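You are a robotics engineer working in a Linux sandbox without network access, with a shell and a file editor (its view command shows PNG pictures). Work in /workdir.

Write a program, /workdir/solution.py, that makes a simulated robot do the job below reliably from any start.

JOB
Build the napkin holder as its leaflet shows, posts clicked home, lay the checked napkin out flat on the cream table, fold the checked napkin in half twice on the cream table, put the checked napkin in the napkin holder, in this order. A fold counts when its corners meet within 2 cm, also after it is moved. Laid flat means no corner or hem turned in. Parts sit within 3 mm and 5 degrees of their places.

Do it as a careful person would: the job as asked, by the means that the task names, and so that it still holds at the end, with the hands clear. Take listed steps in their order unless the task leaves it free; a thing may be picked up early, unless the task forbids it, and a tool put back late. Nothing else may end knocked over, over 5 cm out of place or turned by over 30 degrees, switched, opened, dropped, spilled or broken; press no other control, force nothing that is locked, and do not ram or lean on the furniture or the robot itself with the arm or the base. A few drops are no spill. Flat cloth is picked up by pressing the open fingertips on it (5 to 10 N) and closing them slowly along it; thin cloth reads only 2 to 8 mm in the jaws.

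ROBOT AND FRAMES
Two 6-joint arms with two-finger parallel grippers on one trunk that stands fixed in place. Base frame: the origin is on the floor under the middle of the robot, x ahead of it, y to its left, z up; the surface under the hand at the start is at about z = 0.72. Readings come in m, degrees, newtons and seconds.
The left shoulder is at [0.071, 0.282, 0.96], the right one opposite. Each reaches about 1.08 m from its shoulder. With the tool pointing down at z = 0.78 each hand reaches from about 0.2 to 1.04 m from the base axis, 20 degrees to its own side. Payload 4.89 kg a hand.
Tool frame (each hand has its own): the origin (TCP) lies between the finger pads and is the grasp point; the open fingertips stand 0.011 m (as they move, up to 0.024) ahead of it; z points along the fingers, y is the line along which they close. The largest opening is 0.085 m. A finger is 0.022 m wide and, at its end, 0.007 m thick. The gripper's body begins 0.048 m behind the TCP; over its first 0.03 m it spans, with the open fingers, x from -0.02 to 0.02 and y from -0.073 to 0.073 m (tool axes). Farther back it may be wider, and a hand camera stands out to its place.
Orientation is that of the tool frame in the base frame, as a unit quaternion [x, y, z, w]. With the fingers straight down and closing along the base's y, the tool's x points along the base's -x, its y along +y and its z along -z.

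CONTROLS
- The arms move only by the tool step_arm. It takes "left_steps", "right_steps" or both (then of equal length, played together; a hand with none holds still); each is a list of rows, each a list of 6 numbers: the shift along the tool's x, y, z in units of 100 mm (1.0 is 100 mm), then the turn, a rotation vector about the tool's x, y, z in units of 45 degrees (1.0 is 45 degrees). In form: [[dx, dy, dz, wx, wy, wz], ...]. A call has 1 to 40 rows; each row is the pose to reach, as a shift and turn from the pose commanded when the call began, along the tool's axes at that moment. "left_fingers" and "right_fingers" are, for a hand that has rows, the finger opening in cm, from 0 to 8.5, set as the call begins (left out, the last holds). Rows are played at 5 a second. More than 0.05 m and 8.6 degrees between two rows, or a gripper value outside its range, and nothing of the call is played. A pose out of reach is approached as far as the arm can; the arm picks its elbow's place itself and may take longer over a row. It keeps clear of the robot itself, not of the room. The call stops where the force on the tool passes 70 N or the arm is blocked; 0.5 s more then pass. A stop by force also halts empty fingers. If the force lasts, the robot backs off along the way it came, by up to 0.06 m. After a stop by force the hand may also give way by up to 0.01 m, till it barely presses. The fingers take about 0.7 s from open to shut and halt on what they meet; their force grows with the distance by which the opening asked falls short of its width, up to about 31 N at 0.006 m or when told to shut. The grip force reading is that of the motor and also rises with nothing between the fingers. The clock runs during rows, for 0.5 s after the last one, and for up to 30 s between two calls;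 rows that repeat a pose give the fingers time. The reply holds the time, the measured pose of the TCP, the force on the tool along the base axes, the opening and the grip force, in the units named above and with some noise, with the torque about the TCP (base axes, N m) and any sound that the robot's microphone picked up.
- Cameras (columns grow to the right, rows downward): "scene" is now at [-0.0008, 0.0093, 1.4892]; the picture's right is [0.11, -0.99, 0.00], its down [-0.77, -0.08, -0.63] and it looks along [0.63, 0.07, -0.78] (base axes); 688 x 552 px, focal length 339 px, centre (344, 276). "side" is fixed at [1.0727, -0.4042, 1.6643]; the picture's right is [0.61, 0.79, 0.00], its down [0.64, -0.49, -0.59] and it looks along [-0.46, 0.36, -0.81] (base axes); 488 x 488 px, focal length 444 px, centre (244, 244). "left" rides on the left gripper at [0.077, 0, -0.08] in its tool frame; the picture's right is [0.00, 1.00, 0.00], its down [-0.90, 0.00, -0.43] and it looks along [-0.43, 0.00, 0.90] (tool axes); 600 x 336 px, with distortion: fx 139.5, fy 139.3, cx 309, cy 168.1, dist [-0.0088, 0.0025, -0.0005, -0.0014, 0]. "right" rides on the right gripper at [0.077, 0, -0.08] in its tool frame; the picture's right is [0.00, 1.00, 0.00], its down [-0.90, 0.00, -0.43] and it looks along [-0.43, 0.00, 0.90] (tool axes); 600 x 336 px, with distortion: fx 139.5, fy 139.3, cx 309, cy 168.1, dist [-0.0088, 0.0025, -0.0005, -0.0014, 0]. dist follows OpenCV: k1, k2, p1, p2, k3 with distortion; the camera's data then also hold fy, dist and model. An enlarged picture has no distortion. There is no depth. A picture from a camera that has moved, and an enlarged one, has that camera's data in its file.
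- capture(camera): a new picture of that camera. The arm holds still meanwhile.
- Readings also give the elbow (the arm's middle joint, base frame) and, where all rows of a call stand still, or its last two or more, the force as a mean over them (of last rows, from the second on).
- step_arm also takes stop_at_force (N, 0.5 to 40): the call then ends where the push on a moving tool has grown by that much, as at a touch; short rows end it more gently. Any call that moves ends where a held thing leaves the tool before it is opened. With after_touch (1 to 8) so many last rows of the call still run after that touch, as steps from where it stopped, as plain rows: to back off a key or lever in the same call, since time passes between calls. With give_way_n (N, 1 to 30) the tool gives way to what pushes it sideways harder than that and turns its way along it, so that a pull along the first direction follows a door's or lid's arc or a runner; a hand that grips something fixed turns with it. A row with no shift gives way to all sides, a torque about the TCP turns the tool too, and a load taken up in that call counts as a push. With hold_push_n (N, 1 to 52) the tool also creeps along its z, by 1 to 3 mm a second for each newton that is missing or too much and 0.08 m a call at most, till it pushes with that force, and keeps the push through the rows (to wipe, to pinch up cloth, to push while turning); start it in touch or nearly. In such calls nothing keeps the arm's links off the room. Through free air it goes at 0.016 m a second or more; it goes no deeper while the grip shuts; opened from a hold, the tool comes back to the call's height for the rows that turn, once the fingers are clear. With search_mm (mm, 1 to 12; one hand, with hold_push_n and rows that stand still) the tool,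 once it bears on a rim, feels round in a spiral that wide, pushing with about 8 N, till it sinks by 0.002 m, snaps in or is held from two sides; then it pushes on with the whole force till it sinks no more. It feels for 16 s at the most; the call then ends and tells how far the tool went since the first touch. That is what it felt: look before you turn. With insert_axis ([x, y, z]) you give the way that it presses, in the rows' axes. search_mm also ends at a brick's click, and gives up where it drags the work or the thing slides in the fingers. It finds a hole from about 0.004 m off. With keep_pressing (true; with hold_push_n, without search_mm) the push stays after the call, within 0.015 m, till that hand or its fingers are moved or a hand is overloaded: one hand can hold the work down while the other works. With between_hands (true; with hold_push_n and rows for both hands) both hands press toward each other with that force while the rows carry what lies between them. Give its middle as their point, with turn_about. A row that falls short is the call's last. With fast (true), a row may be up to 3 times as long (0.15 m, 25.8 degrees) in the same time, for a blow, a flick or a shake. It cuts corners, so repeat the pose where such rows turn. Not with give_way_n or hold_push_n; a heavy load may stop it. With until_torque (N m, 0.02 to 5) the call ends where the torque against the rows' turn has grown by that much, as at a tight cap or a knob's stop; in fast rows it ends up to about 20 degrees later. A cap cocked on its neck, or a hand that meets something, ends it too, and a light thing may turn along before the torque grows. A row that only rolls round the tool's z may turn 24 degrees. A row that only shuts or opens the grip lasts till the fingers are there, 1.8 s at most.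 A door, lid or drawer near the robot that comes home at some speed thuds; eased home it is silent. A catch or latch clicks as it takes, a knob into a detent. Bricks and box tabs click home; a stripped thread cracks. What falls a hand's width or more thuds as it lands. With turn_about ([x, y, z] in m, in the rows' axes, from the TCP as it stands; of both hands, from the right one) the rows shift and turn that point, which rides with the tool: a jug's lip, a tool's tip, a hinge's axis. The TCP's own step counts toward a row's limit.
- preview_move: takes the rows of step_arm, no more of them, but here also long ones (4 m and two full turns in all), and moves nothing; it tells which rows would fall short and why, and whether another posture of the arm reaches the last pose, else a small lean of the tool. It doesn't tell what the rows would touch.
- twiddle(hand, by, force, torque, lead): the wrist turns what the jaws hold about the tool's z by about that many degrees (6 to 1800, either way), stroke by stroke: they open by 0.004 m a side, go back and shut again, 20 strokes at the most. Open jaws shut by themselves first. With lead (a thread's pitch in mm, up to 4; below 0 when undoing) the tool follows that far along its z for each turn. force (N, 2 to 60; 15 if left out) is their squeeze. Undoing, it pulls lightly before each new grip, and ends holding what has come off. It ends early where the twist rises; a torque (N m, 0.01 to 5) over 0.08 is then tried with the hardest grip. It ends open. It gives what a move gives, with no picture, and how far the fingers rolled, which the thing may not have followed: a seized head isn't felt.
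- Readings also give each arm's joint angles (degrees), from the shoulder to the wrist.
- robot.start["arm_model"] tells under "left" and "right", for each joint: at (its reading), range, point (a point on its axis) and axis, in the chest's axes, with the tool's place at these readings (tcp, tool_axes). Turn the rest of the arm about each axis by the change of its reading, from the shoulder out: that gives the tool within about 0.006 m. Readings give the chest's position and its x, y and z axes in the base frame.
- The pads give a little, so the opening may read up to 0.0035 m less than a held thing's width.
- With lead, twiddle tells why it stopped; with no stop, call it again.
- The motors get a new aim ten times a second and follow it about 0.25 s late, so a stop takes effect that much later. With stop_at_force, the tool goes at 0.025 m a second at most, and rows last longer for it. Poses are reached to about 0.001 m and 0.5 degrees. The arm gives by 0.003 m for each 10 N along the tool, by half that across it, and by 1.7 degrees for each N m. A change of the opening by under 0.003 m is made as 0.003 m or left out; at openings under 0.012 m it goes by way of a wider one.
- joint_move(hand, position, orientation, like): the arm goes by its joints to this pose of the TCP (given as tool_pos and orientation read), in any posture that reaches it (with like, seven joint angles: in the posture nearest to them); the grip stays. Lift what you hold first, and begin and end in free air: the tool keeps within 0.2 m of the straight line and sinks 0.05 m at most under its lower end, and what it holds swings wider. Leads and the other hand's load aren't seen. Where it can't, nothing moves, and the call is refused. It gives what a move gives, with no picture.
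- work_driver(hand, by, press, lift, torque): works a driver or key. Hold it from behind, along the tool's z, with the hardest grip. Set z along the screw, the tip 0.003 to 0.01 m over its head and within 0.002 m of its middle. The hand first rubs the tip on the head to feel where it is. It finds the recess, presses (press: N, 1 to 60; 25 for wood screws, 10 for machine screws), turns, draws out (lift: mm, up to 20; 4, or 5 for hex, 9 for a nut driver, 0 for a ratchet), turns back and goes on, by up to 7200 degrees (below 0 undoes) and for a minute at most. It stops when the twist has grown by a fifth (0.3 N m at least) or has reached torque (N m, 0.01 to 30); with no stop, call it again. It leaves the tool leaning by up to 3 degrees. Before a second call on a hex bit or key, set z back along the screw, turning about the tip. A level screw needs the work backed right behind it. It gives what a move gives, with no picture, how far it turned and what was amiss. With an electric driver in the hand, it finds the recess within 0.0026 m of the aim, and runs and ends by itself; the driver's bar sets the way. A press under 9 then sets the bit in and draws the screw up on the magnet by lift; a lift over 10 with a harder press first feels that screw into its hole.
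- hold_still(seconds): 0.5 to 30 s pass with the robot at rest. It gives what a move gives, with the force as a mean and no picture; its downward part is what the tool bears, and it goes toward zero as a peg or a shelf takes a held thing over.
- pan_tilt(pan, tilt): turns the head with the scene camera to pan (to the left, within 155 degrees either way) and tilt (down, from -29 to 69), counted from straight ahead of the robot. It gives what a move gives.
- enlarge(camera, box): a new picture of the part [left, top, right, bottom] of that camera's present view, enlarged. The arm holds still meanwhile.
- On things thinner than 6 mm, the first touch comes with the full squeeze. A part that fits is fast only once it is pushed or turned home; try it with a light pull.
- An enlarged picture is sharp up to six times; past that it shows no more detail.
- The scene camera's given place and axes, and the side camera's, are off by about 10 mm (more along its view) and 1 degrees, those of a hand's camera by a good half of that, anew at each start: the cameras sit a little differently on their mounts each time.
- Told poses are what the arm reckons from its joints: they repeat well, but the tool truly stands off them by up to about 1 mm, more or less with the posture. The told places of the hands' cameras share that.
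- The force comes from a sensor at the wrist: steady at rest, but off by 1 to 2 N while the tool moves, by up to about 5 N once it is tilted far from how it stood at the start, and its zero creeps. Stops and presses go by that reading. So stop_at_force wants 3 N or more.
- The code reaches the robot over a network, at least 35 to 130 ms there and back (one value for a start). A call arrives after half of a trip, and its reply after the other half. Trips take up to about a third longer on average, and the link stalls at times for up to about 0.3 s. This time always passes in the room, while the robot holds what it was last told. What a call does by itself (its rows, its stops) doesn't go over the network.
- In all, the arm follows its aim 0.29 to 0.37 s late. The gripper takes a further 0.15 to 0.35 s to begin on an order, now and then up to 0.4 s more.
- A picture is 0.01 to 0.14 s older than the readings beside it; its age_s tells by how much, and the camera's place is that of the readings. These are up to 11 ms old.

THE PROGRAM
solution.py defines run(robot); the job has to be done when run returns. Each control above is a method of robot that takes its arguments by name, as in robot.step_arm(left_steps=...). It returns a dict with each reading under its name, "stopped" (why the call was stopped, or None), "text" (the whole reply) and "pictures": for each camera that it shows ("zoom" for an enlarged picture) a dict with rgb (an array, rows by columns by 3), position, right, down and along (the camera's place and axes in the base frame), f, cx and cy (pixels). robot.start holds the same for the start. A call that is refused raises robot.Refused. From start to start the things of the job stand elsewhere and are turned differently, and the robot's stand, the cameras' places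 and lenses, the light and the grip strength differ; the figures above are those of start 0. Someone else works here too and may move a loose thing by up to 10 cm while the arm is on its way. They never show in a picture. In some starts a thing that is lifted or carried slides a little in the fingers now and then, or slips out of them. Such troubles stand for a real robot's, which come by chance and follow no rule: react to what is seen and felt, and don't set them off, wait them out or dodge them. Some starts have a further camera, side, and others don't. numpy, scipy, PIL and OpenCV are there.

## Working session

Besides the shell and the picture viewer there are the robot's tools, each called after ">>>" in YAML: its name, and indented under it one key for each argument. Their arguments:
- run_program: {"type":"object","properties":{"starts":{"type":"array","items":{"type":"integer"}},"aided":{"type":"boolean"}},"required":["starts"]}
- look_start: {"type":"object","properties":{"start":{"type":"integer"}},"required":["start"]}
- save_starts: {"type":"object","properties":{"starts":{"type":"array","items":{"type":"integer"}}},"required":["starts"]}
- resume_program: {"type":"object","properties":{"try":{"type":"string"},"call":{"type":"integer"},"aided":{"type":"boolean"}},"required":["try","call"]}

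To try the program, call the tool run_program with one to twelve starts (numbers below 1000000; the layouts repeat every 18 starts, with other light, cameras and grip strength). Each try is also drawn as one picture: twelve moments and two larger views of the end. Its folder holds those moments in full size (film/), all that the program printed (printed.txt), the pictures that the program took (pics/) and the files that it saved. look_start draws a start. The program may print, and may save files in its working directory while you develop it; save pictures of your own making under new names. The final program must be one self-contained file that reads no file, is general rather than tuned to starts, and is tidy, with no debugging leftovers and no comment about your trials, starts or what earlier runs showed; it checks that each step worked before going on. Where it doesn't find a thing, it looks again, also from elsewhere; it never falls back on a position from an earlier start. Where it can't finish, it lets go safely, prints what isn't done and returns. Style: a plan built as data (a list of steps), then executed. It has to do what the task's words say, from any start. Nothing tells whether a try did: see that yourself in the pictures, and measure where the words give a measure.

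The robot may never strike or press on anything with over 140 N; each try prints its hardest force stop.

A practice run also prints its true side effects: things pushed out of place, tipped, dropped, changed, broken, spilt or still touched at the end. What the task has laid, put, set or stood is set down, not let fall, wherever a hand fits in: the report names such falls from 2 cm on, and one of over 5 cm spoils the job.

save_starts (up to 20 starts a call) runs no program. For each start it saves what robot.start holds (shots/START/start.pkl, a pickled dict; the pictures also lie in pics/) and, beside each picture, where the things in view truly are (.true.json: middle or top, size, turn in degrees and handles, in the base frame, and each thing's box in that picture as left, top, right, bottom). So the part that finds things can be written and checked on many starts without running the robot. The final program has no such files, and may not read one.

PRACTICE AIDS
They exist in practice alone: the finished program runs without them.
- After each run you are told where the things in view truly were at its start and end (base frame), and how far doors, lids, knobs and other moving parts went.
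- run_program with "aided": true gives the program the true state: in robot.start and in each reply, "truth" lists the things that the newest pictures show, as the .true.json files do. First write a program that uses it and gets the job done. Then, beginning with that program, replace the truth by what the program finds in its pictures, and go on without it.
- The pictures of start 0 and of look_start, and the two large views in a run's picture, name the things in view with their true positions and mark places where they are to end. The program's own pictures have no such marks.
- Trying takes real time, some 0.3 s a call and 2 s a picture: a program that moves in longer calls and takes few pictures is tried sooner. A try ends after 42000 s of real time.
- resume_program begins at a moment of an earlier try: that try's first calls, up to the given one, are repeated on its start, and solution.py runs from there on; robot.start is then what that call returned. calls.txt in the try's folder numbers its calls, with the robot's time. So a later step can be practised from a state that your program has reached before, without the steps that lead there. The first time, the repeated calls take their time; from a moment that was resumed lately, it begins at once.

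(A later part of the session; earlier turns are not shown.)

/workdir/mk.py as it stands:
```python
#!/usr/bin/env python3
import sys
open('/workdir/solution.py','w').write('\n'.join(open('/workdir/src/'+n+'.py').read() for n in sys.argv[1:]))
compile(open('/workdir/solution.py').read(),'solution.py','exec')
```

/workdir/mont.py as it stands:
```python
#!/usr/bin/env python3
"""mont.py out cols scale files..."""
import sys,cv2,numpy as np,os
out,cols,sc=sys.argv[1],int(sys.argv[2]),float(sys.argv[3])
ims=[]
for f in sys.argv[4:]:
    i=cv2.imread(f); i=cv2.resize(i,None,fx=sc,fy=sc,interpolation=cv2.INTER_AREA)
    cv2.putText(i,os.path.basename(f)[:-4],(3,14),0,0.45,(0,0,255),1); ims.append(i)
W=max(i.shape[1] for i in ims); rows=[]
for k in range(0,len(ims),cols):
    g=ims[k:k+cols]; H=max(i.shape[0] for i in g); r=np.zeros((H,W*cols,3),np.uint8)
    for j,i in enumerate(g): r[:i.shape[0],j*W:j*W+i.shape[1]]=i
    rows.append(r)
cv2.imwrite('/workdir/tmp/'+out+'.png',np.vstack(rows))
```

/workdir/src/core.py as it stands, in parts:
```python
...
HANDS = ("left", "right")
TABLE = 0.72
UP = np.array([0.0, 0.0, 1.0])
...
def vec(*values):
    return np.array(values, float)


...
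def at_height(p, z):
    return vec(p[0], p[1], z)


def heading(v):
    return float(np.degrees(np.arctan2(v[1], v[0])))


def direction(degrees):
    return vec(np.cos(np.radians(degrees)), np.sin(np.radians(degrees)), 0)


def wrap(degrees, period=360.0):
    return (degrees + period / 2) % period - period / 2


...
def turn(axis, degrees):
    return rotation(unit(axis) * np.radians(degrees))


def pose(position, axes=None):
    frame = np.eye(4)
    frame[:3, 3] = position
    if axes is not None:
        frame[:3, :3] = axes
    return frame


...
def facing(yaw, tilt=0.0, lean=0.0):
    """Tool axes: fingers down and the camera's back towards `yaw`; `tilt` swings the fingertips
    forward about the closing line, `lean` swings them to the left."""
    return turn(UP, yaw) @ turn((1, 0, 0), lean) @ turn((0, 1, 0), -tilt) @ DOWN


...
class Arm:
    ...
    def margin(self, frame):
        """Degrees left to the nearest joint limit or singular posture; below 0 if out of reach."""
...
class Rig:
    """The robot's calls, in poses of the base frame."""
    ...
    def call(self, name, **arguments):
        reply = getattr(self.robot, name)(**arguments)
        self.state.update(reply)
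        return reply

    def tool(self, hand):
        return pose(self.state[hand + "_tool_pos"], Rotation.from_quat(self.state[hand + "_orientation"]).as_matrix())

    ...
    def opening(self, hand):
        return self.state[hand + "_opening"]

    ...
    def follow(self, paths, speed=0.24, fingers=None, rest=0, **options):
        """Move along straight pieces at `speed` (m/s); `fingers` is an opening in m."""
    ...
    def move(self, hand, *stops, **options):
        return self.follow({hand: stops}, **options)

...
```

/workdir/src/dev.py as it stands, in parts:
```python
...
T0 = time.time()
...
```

View /workdir/tmp/a.png

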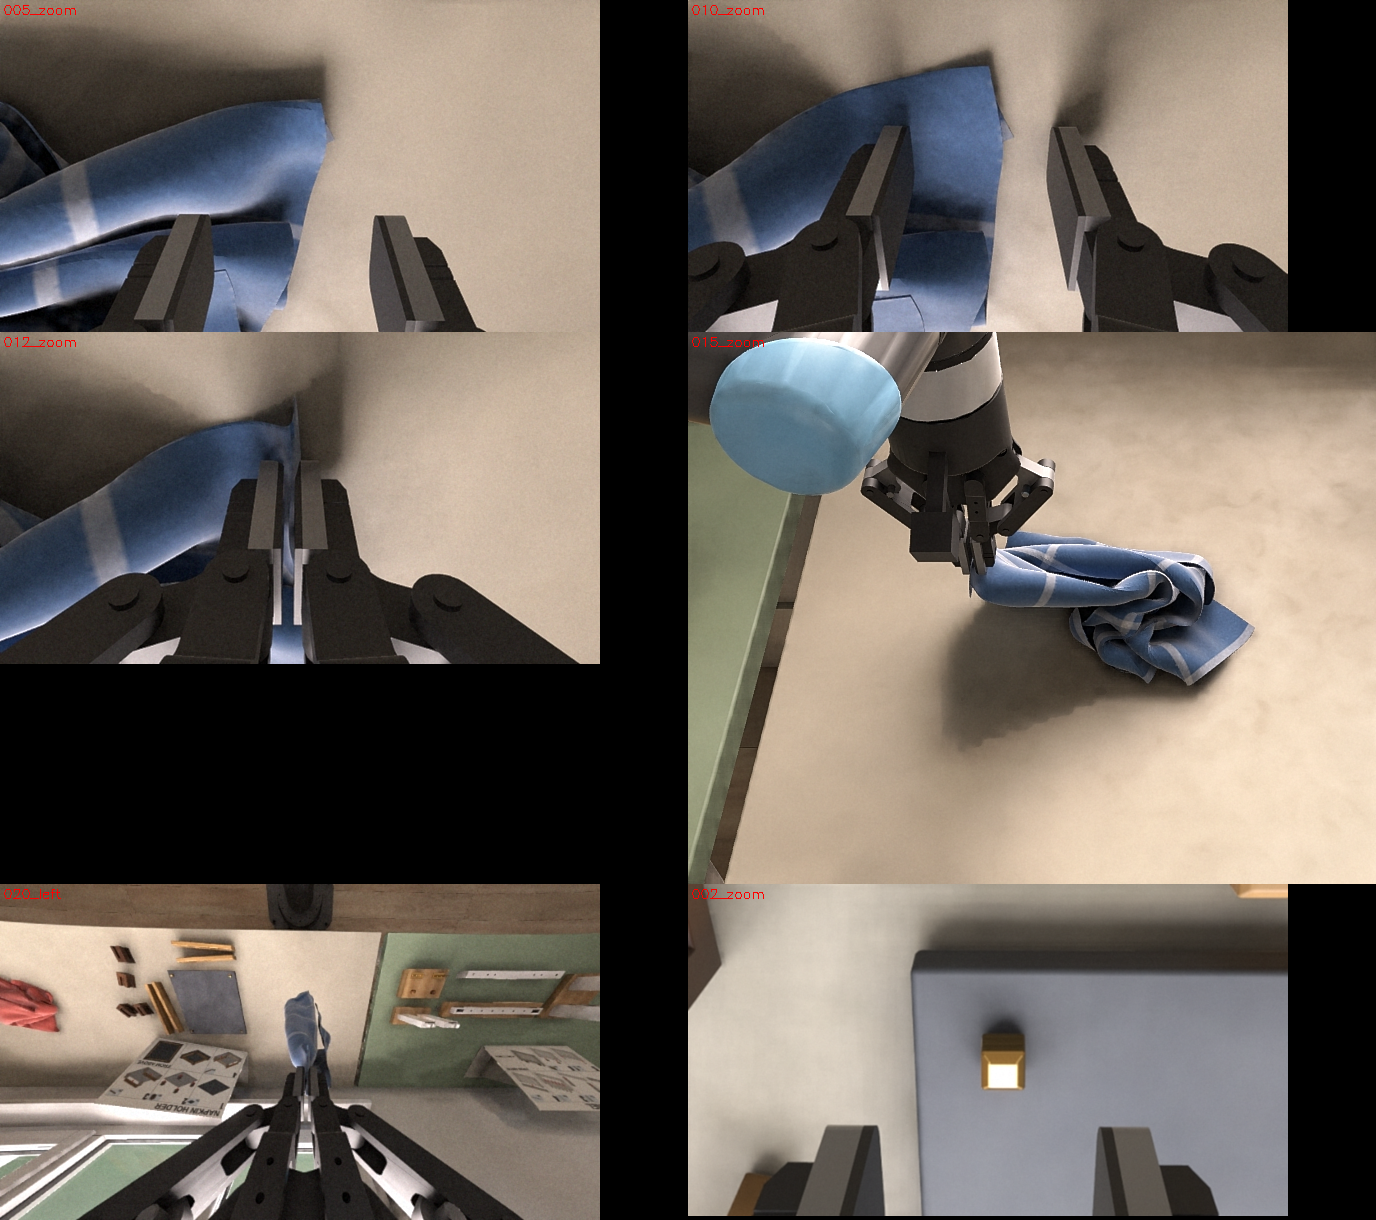

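```bash
cd /workdir
python3 - <<'E'
import pickle,numpy as np
d=pickle.load(open('shots/3/start.pkl','rb'))
for k,p in d['pictures'].items():
    print(k,{a:(b if a!='rgb' else b.shape) for a,b in p.items()})
print(d['right_tool_pos'],d['right_orientation'])
for s in range(18):
    d=pickle.load(open(f'shots/{s}/start.pkl','rb')); p=d['pictures']['right']
    print(s,d['left_tool_pos'],d['right_tool_pos'],p['f'],p['cx'],p['cy'],p['rgb'].shape,np.round(np.array(p['position'])-d['right_tool_pos'],4))
E
cat runs/014_start4/pics/*zoom.json | head -c 900
```

```text
scene {'position': array([3.0000e-04, 8.3000e-03, 1.4906e+00]), 'right': array([ 0.0954, -0.9954,  0.    ]), 'down': array([-0.7622, -0.073 , -0.6432]), 'along': array([ 0.6402,  0.0613, -0.7657]), 'f': 273.0, 'cx': 344.0, 'cy': 276.0, 'age_s': 0.106, 'rgb': (552, 688, 3)}
right {'position': array([ 0.459 , -0.1696,  1.1547]), 'right': array([0.e+00, 1.e+00, 3.e-04]), 'down': array([ 9.025e-01, -1.000e-04,  4.307e-01]), 'along': array([ 4.307e-01,  3.000e-04, -9.025e-01]), 'f': 139.5, 'cx': 309.0, 'cy': 168.1, 'fy': 139.3, 'dist': array([-0.0088,  0.0025, -0.0005, -0.0014,  0.    ]), 'model': 'radial', 'age_s': 0.088, 'rgb': (336, 600, 3)}
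left {'position': array([0.6238, 0.3502, 1.1318]), 'right': array([-5.e-04,  1.e+00, -0.e+00]), 'down': array([9.027e-01, 5.000e-04, 4.303e-01]), 'along': array([ 4.303e-01,  2.000e-04, -9.027e-01]), 'f': 139.5, 'cx': 309.0, 'cy': 168.1, 'fy': 139.3, 'dist': array([-0.0088,  0.0025, -0.0005, -0.0014,  0.    ]), 'model': 'radial', 'age_s': 0.087, 'rgb': (336, 600, 3)}
side {'position': array([ 0.1818, -0.7132,  1.4753]), 'right': array([ 0.8461, -0.5331,  0.    ]), 'down': array([-0.3574, -0.5672, -0.742 ]), 'along': array([ 0.3955,  0.6278, -0.6704]), 'f': 518.2, 'cx': 244.0, 'cy': 244.0, 'age_s': 0.091, 'rgb': (488, 488, 3)}
[0.5345, -0.1696, 1.0747] [0.0, 1.0, 0.0, 0.0]
0 [0.6601, 0.336, 0.9814] [0.5375, -0.1566, 0.9994] 139.5 309.0 168.1 (336, 600, 3) [-0.0759  0.0015  0.0803]
1 [0.5713, 0.2609, 0.9916] [0.692, -0.207, 1.0022] 139.5 309.0 168.1 (336, 600, 3) [-0.0789  0.0005  0.08  ]
2 [0.6724, 0.2886, 1.0688] [0.6562, -0.2358, 1.0066] 139.5 309.0 168.1 (336, 600, 3) [-0.0754  0.0007  0.08  ]
3 [0.7007, 0.3511, 1.0518] [0.5345, -0.1696, 1.0747] 139.5 309.0 168.1 (336, 600, 3) [-0.0755  0.      0.08  ]
4 [0.5598, -0.0047, 1.0643] [0.4488, -0.5478, 1.0624] 139.5 309.0 168.1 (336, 600, 3) [-0.0783 -0.0012  0.0801]
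5 [0.5616, 0.2134, 1.0267] [0.6231, -0.3268, 1.0071] 139.5 309.0 168.1 (336, 600, 3) [-0.0774  0.001   0.0804]
6 [0.67, 0.217, 1.0198] [0.4767, -0.3599, 1.0612] 139.5 309.0 168.1 (336, 600, 3) [-0.0763 -0.0012  0.0803]
7 [0.5597, 0.0226, 1.0233] [0.5726, -0.3881, 1.0743] 139.5 309.0 168.1 (336, 600, 3) [-0.0787  0.0002  0.0803]
8 [0.5925, 0.2095, 1.0661] [0.6632, -0.2967, 1.0571] 139.5 309.0 168.1 (336, 600, 3) [-0.0752  0.0004  0.0802]
9 [0.6263, 0.4948, 1.0181] [0.5575, -0.0582, 1.0459] 139.5 309.0 168.1 (336, 600, 3) [-0.0791 -0.0002  0.0807]
10 [0.6549, 0.0245, 0.9802] [0.4657, -0.4665, 0.9778] 139.5 309.0 168.1 (336, 600, 3) [-0.0779 -0.0013  0.0802]
11 [0.5593, 0.0335, 1.0494] [0.579, -0.3792, 1.0826] 139.5 309.0 168.1 (336, 600, 3) [-0.0765 -0.002   0.0804]
12 [0.6189, 0.2999, 1.0421] [0.7105, -0.2722, 1.012] 139.5 309.0 168.1 (336, 600, 3) [-0.0777 -0.0008  0.0802]
13 [0.562, 0.3198, 1.0494] [0.6836, -0.3149, 0.9934] 139.5 309.0 168.1 (336, 600, 3) [-0.0761  0.0017  0.0803]
14 [0.5606, -0.0049, 1.0318] [0.2078, -0.9148, 1.0731] 139.5 309.0 168.1 (336, 600, 3) [-0.0756 -0.0014  0.08  ]
15 [0.6297, 0.1711, 1.0292] [0.6167, -0.3635, 1.0106] 139.5 309.0 168.1 (336, 600, 3) [-0.0785 -0.0013  0.0803]
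16 [0.6703, 0.2988, 1.069] [0.579, -0.2551, 1.0116] 139.5 309.0 168.1 (336, 600, 3) [-0.0759 -0.0021  0.0803]
17 [0.638, 0.3148, 0.9833] [0.7152, -0.2625, 1.0019] 139.5 309.0 168.1 (336, 600, 3) [-0.0753  0.      0.0805]
{"position": [0.0004, 0.0067, 1.4906], "right": [0.0783, -0.9969, 0.0], "down": [-0.7633, -0.0599, -0.6433], "along": [0.6413, 0.0504, -0.7656], "f": 1050.9, "cx": 350.7, "cy": 210.2, "age_s": 0.097}{"position": [0.6564, 0.2667, 0.9005], "right": [-0.0016, 1.0, -0.0033], "down": [0.9046, 0.0028, 0.4263], "along": [0.4263, -0.0022, -0.9046], "f": 597.4, "cx": 301.1, "cy": 293.4, "age_s": 0.098}{"position": [0.3522, 0.1988, 0.8988], "right": [-0.0022, 1.0, 0.0067], "down": [0.901, -0.0009, 0.4337], "along": [0.4337, 0.0071, -0.901], "f": 589.9, "cx": 301.1, "cy": 298.1, "age_s": 0.099}{"position": [0.6426, 0.2398, 0.9], "right": [0.003, 1.0, -0.0041], "down": [0.9041, -0.001, 0.4272], "along": [0.4272, -0.005, -0.9041], "f": 597.4, "cx": 299.0, "cy": 297.6, "age_s": 0.103}{"position": [0.6574, 0.2653, 0.8997], "right": [0.0018, 1.0, 0.0039], "down": [0.9017, -0.0033, 0.4324], "along": [0.4
```

```bash
cd /workdir; cat > src/eye.py <<'E'


# ---------------------------------------------------------------- pictures

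class View:
    """An undistorted picture; `frame` holds the camera's place and its right, down and along axes."""

    def __init__(self, picture, trim=np.eye(4)):
        self.rgb = picture["rgb"]
        self.told = camera_frame(picture)
        self.frame = self.told @ trim
        self.f, self.centre = picture["f"], vec(picture["cx"], picture["cy"]) - 0.5

    @property
    def place(self):
        return self.frame[:3, 3]

    def project(self, points):
        local = (np.asarray(points) - self.place) @ self.frame[:3, :3]
        return self.centre + self.f * local[..., :2] / np.maximum(local[..., 2:], 1e-4)

    def sample(self, pixels, image=None):
        """Colours at the pixels; NaN outside the picture."""
        image = self.rgb.astype(np.float32) if image is None else image
        grid = pixels.astype(np.float32).reshape(len(pixels), -1, 2)
        colours = cv2.remap(image, grid, None, cv2.INTER_LINEAR, borderValue=(np.nan,) * 3)
        return colours.reshape(pixels.shape[:-1] + image.shape[2:])


def camera_frame(picture):
    axes = np.column_stack([picture["right"], picture["down"], picture["along"]])
    return pose(picture["position"], Rotation.from_matrix(axes).as_matrix())


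class Eye:
    """The camera on one hand; `trim` corrects its told place."""

    def __init__(self, rig, hand):
        self.rig, self.hand = rig, hand
        self.lens = rig.robot.start["pictures"][hand]
        self.mount = np.linalg.inv(rig.tool(hand)) @ camera_frame(self.lens)
        self.trim = np.eye(4)

    def box(self, tool, points):
        lens = View(self.lens)
        lens.frame = tool @ self.mount @ self.trim
        pixels = lens.project(points)
        return np.r_[pixels.min(0), pixels.max(0)]

    def look(self, points):
        """An enlarged picture that takes in the points as far as it can."""
        size = vec(*self.lens["rgb"].shape[1::-1])
        low, high = self.box(self.rig.tool(self.hand), points).reshape(2, 2).clip(0, size)
        half = np.maximum((high - low) / 2, 24)
        middle = ((low + high) / 2).clip(half, size - half)
        box = np.r_[np.floor(middle - half), np.ceil(middle + half)].astype(int).tolist()
        return View(self.rig.call("enlarge", camera=self.hand, box=box)["pictures"]["zoom"], self.trim)

    def aim(self, target, distance, yaw, tilt, slant):
        """The tool pose whose camera sees the target `slant` degrees behind the fingers' direction."""
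        axes = facing(yaw, tilt)
        ray = axes @ vec(np.sin(np.radians(slant)), 0, np.cos(np.radians(slant)))
        return pose(target - ray * distance - axes @ self.mount[:3, 3], axes)
E
cat > src/d1.py <<'E'
def cube(p, r, h=0.05):
    return np.array([at_height(p, TABLE) + vec(a * r, b * r, c) for a in (-1, 1) for b in (-1, 1) for c in (0, h)])
def run(robot):
    rig = Rig(robot); eyes = {h: Eye(rig, h) for h in HANDS}; data = []
    things = {}
    def keep(tag, hand, pic, **k):
        data.append(dict(tag=tag, hand=hand, pic=pic, tool=rig.tool(hand), truth=rig.state.get('truth'), opening=rig.opening(hand), **k))
        for t in rig.state.get('truth', []):
            if 'centre' in t:
                things[(t['name'], tuple(np.round(t['centre'], 2)))] = t
    def shot(tag, hand, pts, **k):
        eyes[hand].look(pts); keep(tag, hand, rig.state['pictures']['zoom'], **k)
    def box(tag, hand, b):
        keep(tag, hand, rig.call('enlarge', camera=hand, box=b)['pictures']['zoom'])
    rig.follow({h: [pose(at_height(rig.place(h), 1.15), rig.tool(h)[:3, :3])] for h in HANDS})
    park = {'left': pose(vec(0.3, 0.7, 1.15), facing(20)), 'right': pose(vec(0.3, -0.8, 1.15), facing(-20))}
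    rig.follow({'left': [park['left']], 'right': [pose(vec(0.58, -0.2, 1.2), facing(0, 0))]})
    box('full', 'right', [0, 0, 600, 336])
    box('mid', 'right', [200, 20, 420, 240]); box('lo', 'right', [20, 20, 240, 240]); box('hi', 'right', [380, 20, 600, 240])
    B = np.array([t for t in things.values() if t['name'] == 'napkin holder'][0]['centre']); B[2] = 0.732
    def feasible(h, F):
        return rig.arms[h].margin(F) > 8
    for h in ('right', 'left'):
        if h == 'left':
            rig.move('right', pose(at_height(rig.place('right'), 1.1), facing(0)), park['right'])
        out = heading(B - rig.arms[h].root)
        for yaw, dist, slant in ((0, 0.36, -5), (80, 0.33, 0), (-80, 0.33, 0), (0, 0.26, 5)):
            for lean in (0, 10, 20, 30, 40, 50):
                F = eyes[h].aim(B, dist, out + yaw, 0, slant)
                F = pose(B) @ pose(vec(0, 0, 0), turn(direction(out + 90), -lean)) @ pose(-B) @ F
                if feasible(h, F) and F[0, 3] < B[0] + 0.08:
                    rig.move(h, F); shot('base', h, cube(B, 0.16, 0.0)); break
        if h == 'right':
            c = B + vec(-0.07, -0.2, 0)
            for tilt in (0, 10, 20, 30):
                F = eyes[h].aim(c, 0.42, 0, tilt, 0)
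                if feasible(h, F):
                    rig.move(h, F); break
            shot('parts', h, cube(B + vec(-0.04, -0.28, 0), 0.22)); shot('parts', h, cube(B + vec(-0.1, 0.02, 0), 0.22))
            for t in list(things.values()):
                if t['name'] in ('grooved post', 'oak slat'):
                    post = t['name'] == 'grooved post'
                    p = np.array(t['centre']); out = heading(p - rig.arms[h].root)
                    y0 = out + wrap(t['yaw'] - out, 180)
                    for tilt in (0, 10, 20, 30):
                        F = pose(p + UP * (0.07 if post else 0.1), facing(y0, tilt))
                        if feasible(h, F):
                            rig.move(h, F, fingers=0.06); shot('post' if post else 'slat', h, cube(p, 0.04 if post else 0.12, 0.04), thing=t); break
    pickle.dump(dict(data=data, things=list(things.values()), start=robot.start), open('data.pkl', 'wb'))
    print([(d['tag'], d['pic']['rgb'].shape[:2]) for d in data[:6]], len(data), time.time() - T0)
E
./mk.py core eye dev d1
```

```text
(no output)
```

>>> run_program:
  starts: [13,7]
  aided: true

```text
start 13: the program crashed; ended at 4 s after 6 calls; force stops 0; side effects: none; picture: runs/015_start13/film.png
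truly, at the start (base frame, m): oak slat middle [0.737, 0.072, 0.736], turned -90.0 degrees; oak slat middle [0.691, 0.088, 0.736], turned -86.0 degrees; oak slat middle [0.927, -0.212, 0.736], turned -176.0 degrees; oak slat middle [0.916, -0.137, 0.736], turned 167.0 degrees; grooved post middle [0.754, -0.136, 0.744], turned -85.0 degrees; grooved post middle [0.742, -0.278, 0.735], turned -118.0 degrees; grooved post middle [0.748, -0.334, 0.735], turned 35.0 degrees; grooved post middle [0.674, -0.138, 0.735], turned 145.0 degrees; checked napkin middle [0.894, 0.387, 0.741], its own corners [[0.839, 0.386, 0.723], [0.945, 0.301, 0.722], [0.872, 0.421, 0.758], [0.827, 0.497, 0.721]], 17% lying open; cream table top [0.985, -0.27, 0.72], turned -90.0 degrees; napkin holder top [0.89, 0.045, 0.732], turned -90.0 degrees
truly, at the end (base frame, m): oak slat middle [0.737, 0.072, 0.736], turned -90.0 degrees; oak slat middle [0.691, 0.088, 0.736], turned -86.0 degrees; oak slat middle [0.927, -0.212, 0.736], turned -176.0 degrees; oak slat middle [0.916, -0.137, 0.736], turned 167.0 degrees; grooved post middle [0.754, -0.136, 0.744], turned -85.0 degrees; grooved post middle [0.742, -0.278, 0.735], turned -118.0 degrees; grooved post middle [0.748, -0.334, 0.735], turned 35.0 degrees; grooved post middle [0.674, -0.138, 0.735], turned 145.0 degrees; checked napkin middle [0.894, 0.387, 0.741], its own corners [[0.839, 0.386, 0.723], [0.945, 0.301, 0.722], [0.872, 0.421, 0.758], [0.827, 0.497, 0.721]], 17% lying open; cream table top [0.985, -0.27, 0.72], turned -90.0 degrees; napkin holder top [0.89, 0.045, 0.732], turned -90.0 degrees
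Traceback (most recent call last):
  File "solution.py", line 345, in run
    B = np.array([t for t in things.values() if t['name'] == 'napkin holder'][0]['centre']); B[2] = 0.732
                 ~~~~~~~~~~~~~~~~~~~~~~~~~~~~~~~~~~~~~~~~~~~~~~~~~~~~~~~~~~~~^^^
IndexError: list index out of range

start 7: the program crashed; ended at 6 s after 6 calls; force stops 0; side effects: none; picture: runs/015_start7/film.png
truly, at the start (base frame, m): oak slat middle [0.28, -0.111, 0.736], turned -94.0 degrees; oak slat middle [0.234, -0.118, 0.736], turned 96.0 degrees; oak slat middle [0.431, -0.274, 0.736], turned -1.0 degrees; oak slat middle [0.463, -0.315, 0.736], turned 0.0 degrees; grooved post middle [0.349, -0.465, 0.735], turned 113.0 degrees; grooved post middle [0.281, -0.339, 0.735], turned -110.0 degrees; grooved post middle [0.453, -0.394, 0.735], turned -45.0 degrees; grooved post middle [0.252, -0.271, 0.735], turned 173.0 degrees; checked napkin middle [0.447, 0.315, 0.741], its own corners [[0.399, 0.328, 0.722], [0.473, 0.229, 0.721], [0.461, 0.373, 0.746], [0.404, 0.431, 0.722]], 21% lying open; cream table top [0.535, -0.42, 0.72], turned -90.0 degrees; napkin holder top [0.44, -0.105, 0.732], turned -90.0 degrees; napkin holder leaflet middle [0.684, -0.355, 0.853], turned -91.0 degrees; napkin holder middle [0.44, -0.105, 0.73], turned -90.0 degrees
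truly, at the end (base frame, m): oak slat middle [0.28, -0.111, 0.736], turned -94.0 degrees; oak slat middle [0.234, -0.118, 0.736], turned 96.0 degrees; oak slat middle [0.431, -0.274, 0.736], turned -1.0 degrees; oak slat middle [0.463, -0.315, 0.736], turned 0.0 degrees; grooved post middle [0.349, -0.465, 0.735], turned 113.0 degrees; grooved post middle [0.281, -0.339, 0.735], turned -110.0 degrees; grooved post middle [0.453, -0.394, 0.735], turned -45.0 degrees; grooved post middle [0.252, -0.271, 0.735], turned 173.0 degrees; checked napkin middle [0.447, 0.315, 0.741], its own corners [[0.399, 0.328, 0.722], [0.473, 0.229, 0.721], [0.461, 0.373, 0.746], [0.404, 0.431, 0.722]], 21% lying open; cream table top [0.535, -0.42, 0.72], turned -90.0 degrees; napkin holder top [0.44, -0.105, 0.732], turned -90.0 degrees; shutter rail middle [0.475, 0.71, 0.816], turned -90.0 degrees; brass hinge middle [0.322, 0.71, 0.769], turned -90.0 degrees; shutter rail middle [0.475, 0.79, 0.816], turned -90.0 degrees; brass hinge middle [0.322, 0.79, 0.769], turned -90.0 degrees; fittings block middle [0.35, 0.75, 0.74], turned -90.0 degrees
Traceback (most recent call last):
  File "solution.py", line 345, in run
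    B = np.array([t for t in things.values() if t['name'] == 'napkin holder'][0]['centre']); B[2] = 0.732
                 ~~~~~~~~~~~~~~~~~~~~~~~~~~~~~~~~~~~~~~~~~~~~~~~~~~~~~~~~~~~~^^^
IndexError: list index out of range
```

```bash
cd /workdir; ls runs/015_start7/pics; cat runs/015_start7/pics/*zoom.json; echo; cat runs/015_start7/log.txt | cut -c1-400; ./mont.py a 3 0.8 runs/015_start7/pics/*zoom.png runs/015_start13/pics/*zoom.png
```

```text
000_left.json
000_left.png
000_right.json
000_right.png
000_scene.json
000_scene.png
000_side.json
000_side.png
004_zoom.json
004_zoom.png
005_zoom.json
005_zoom.png
006_zoom.json
006_zoom.png
007_zoom.json
007_zoom.png
{"position": [0.5017, -0.1994, 1.2803], "right": [-0.0001, 1.0, -0.0029], "down": [0.902, 0.0013, 0.4318], "along": [0.4318, -0.0026, -0.902], "f": 136.5, "cx": 303.0, "cy": 165.6, "age_s": 0.035}{"position": [0.5017, -0.1994, 1.2803], "right": [0.0, 1.0, -0.0028], "down": [0.9019, 0.0012, 0.4318], "along": [0.4318, -0.0025, -0.9019], "f": 208.2, "cx": 297.6, "cy": 223.2, "age_s": 0.042}{"position": [0.5017, -0.1993, 1.2804], "right": [0.0002, 1.0, -0.0027], "down": [0.9019, 0.001, 0.4318], "along": [0.4318, -0.0026, -0.9019], "f": 209.0, "cx": 464.0, "cy": 223.2, "age_s": 0.025}{"position": [0.5017, -0.1992, 1.2804], "right": [0.0002, 1.0, -0.0027], "down": [0.9019, 0.0009, 0.4319], "along": [0.4319, -0.0026, -0.9019], "f": 208.1, "cx": 137.9, "cy": 222.8, "age_s": 0.042}
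#1 t=1.3 real=1 step_arm {'left_steps': 3, 'right_steps': 3} | l [0.5596, 0.0225, 1.1501] F[0.1, 0.6, -0.7] o=0.0851 g=0.0 | r [0.5726, -0.3886, 1.1497] F[0.0, 0.7, -0.7] o=0.0851 g=0.0 
#2 t=5.5 real=4 step_arm {'left_steps': 16, 'right_steps': 16} | l [0.2995, 0.6998, 1.1501] F[-0.4, 0.2, 0.0] o=0.0851 g=0.0 | r [0.5802, -0.1996, 1.2004] F[0.1, -0.6, -0.3] o=0.0851 g=0.1 
#3 t=5.5 real=4 enlarge {'camera': 'right', 'box': [0, 0, 600, 336]} 
#4 t=5.5 real=5 enlarge {'camera': 'right', 'box': [200, 20, 420, 240]} 
#5 t=5.5 real=5 enlarge {'camera': 'right', 'box': [20, 20, 240, 240]} 
#6 t=5.5 real=5 enlarge {'camera': 'right', 'box': [380, 20, 600, 240]} 
```

View /workdir/tmp/a.png

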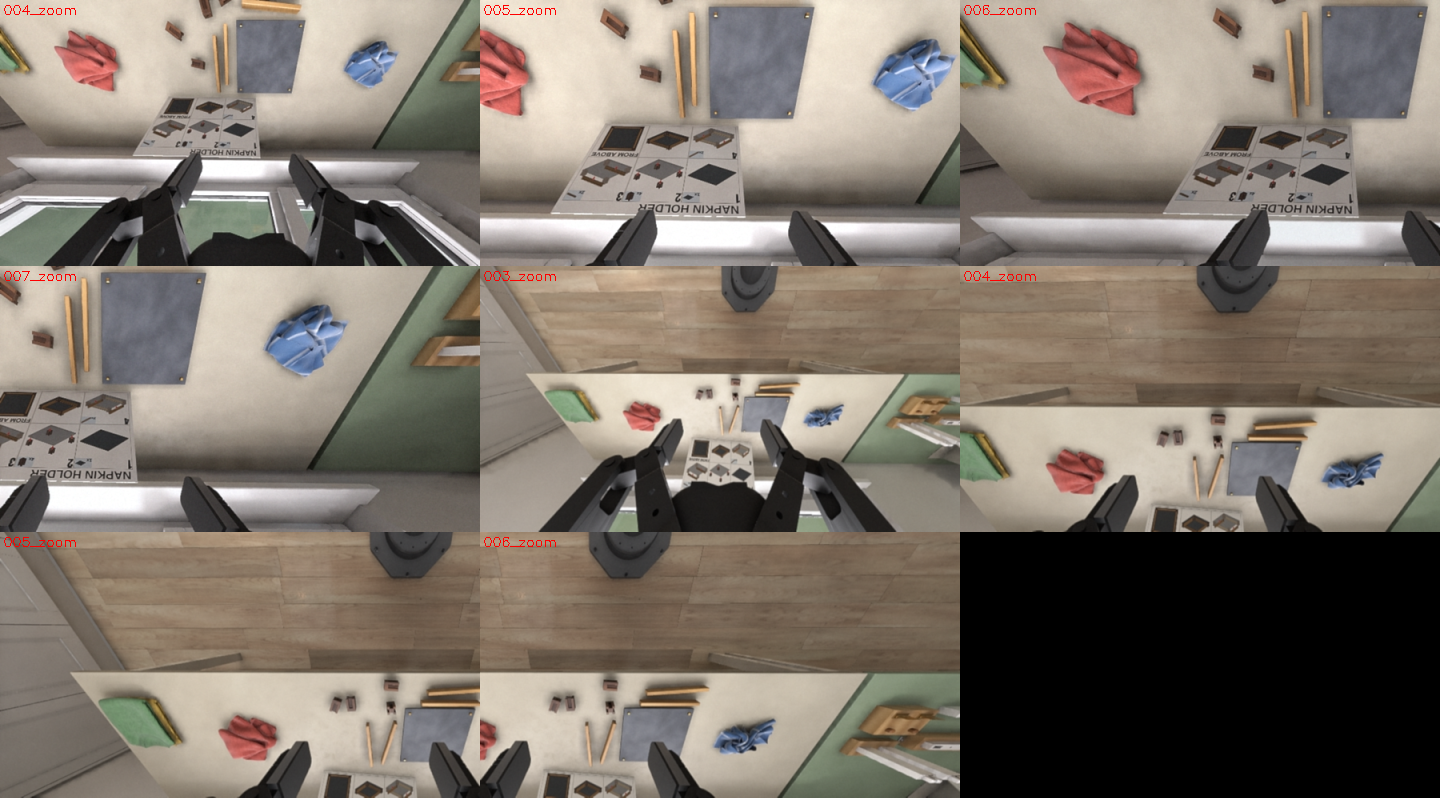

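```bash
cd /workdir; python3 - <<'E'
s=open('src/d1.py').read()
s=s.replace("""            if 'centre' in t:
                things[(t['name'], tuple(np.round(t['centre'], 2)))] = t""","""            c = t.get('centre') or t.get('top')
            things[(t['name'], tuple(np.round(c, 2)))] = dict(t, centre=c)""")
s=s.replace("    things = {}\n","    things = {(t['name'], tuple(np.round(t.get('centre') or t.get('top'), 2))): dict(t, centre=t.get('centre') or t.get('top')) for t in robot.start['truth']}\n")
s=s.replace("pose(vec(0.58, -0.2, 1.2), facing(0, 0))","pose(vec(0.58, -0.2, 1.2), facing(0, 0))")
s=s.replace("box('mid', 'right', [200, 20, 420, 240]); box('lo', 'right', [20, 20, 240, 240]); box('hi', 'right', [380, 20, 600, 240])","box('mid', 'right', [100, 0, 500, 224])")
open('src/d1.py','w').write(s)
E
./mk.py core eye dev d1
```

```text
(no output)
```

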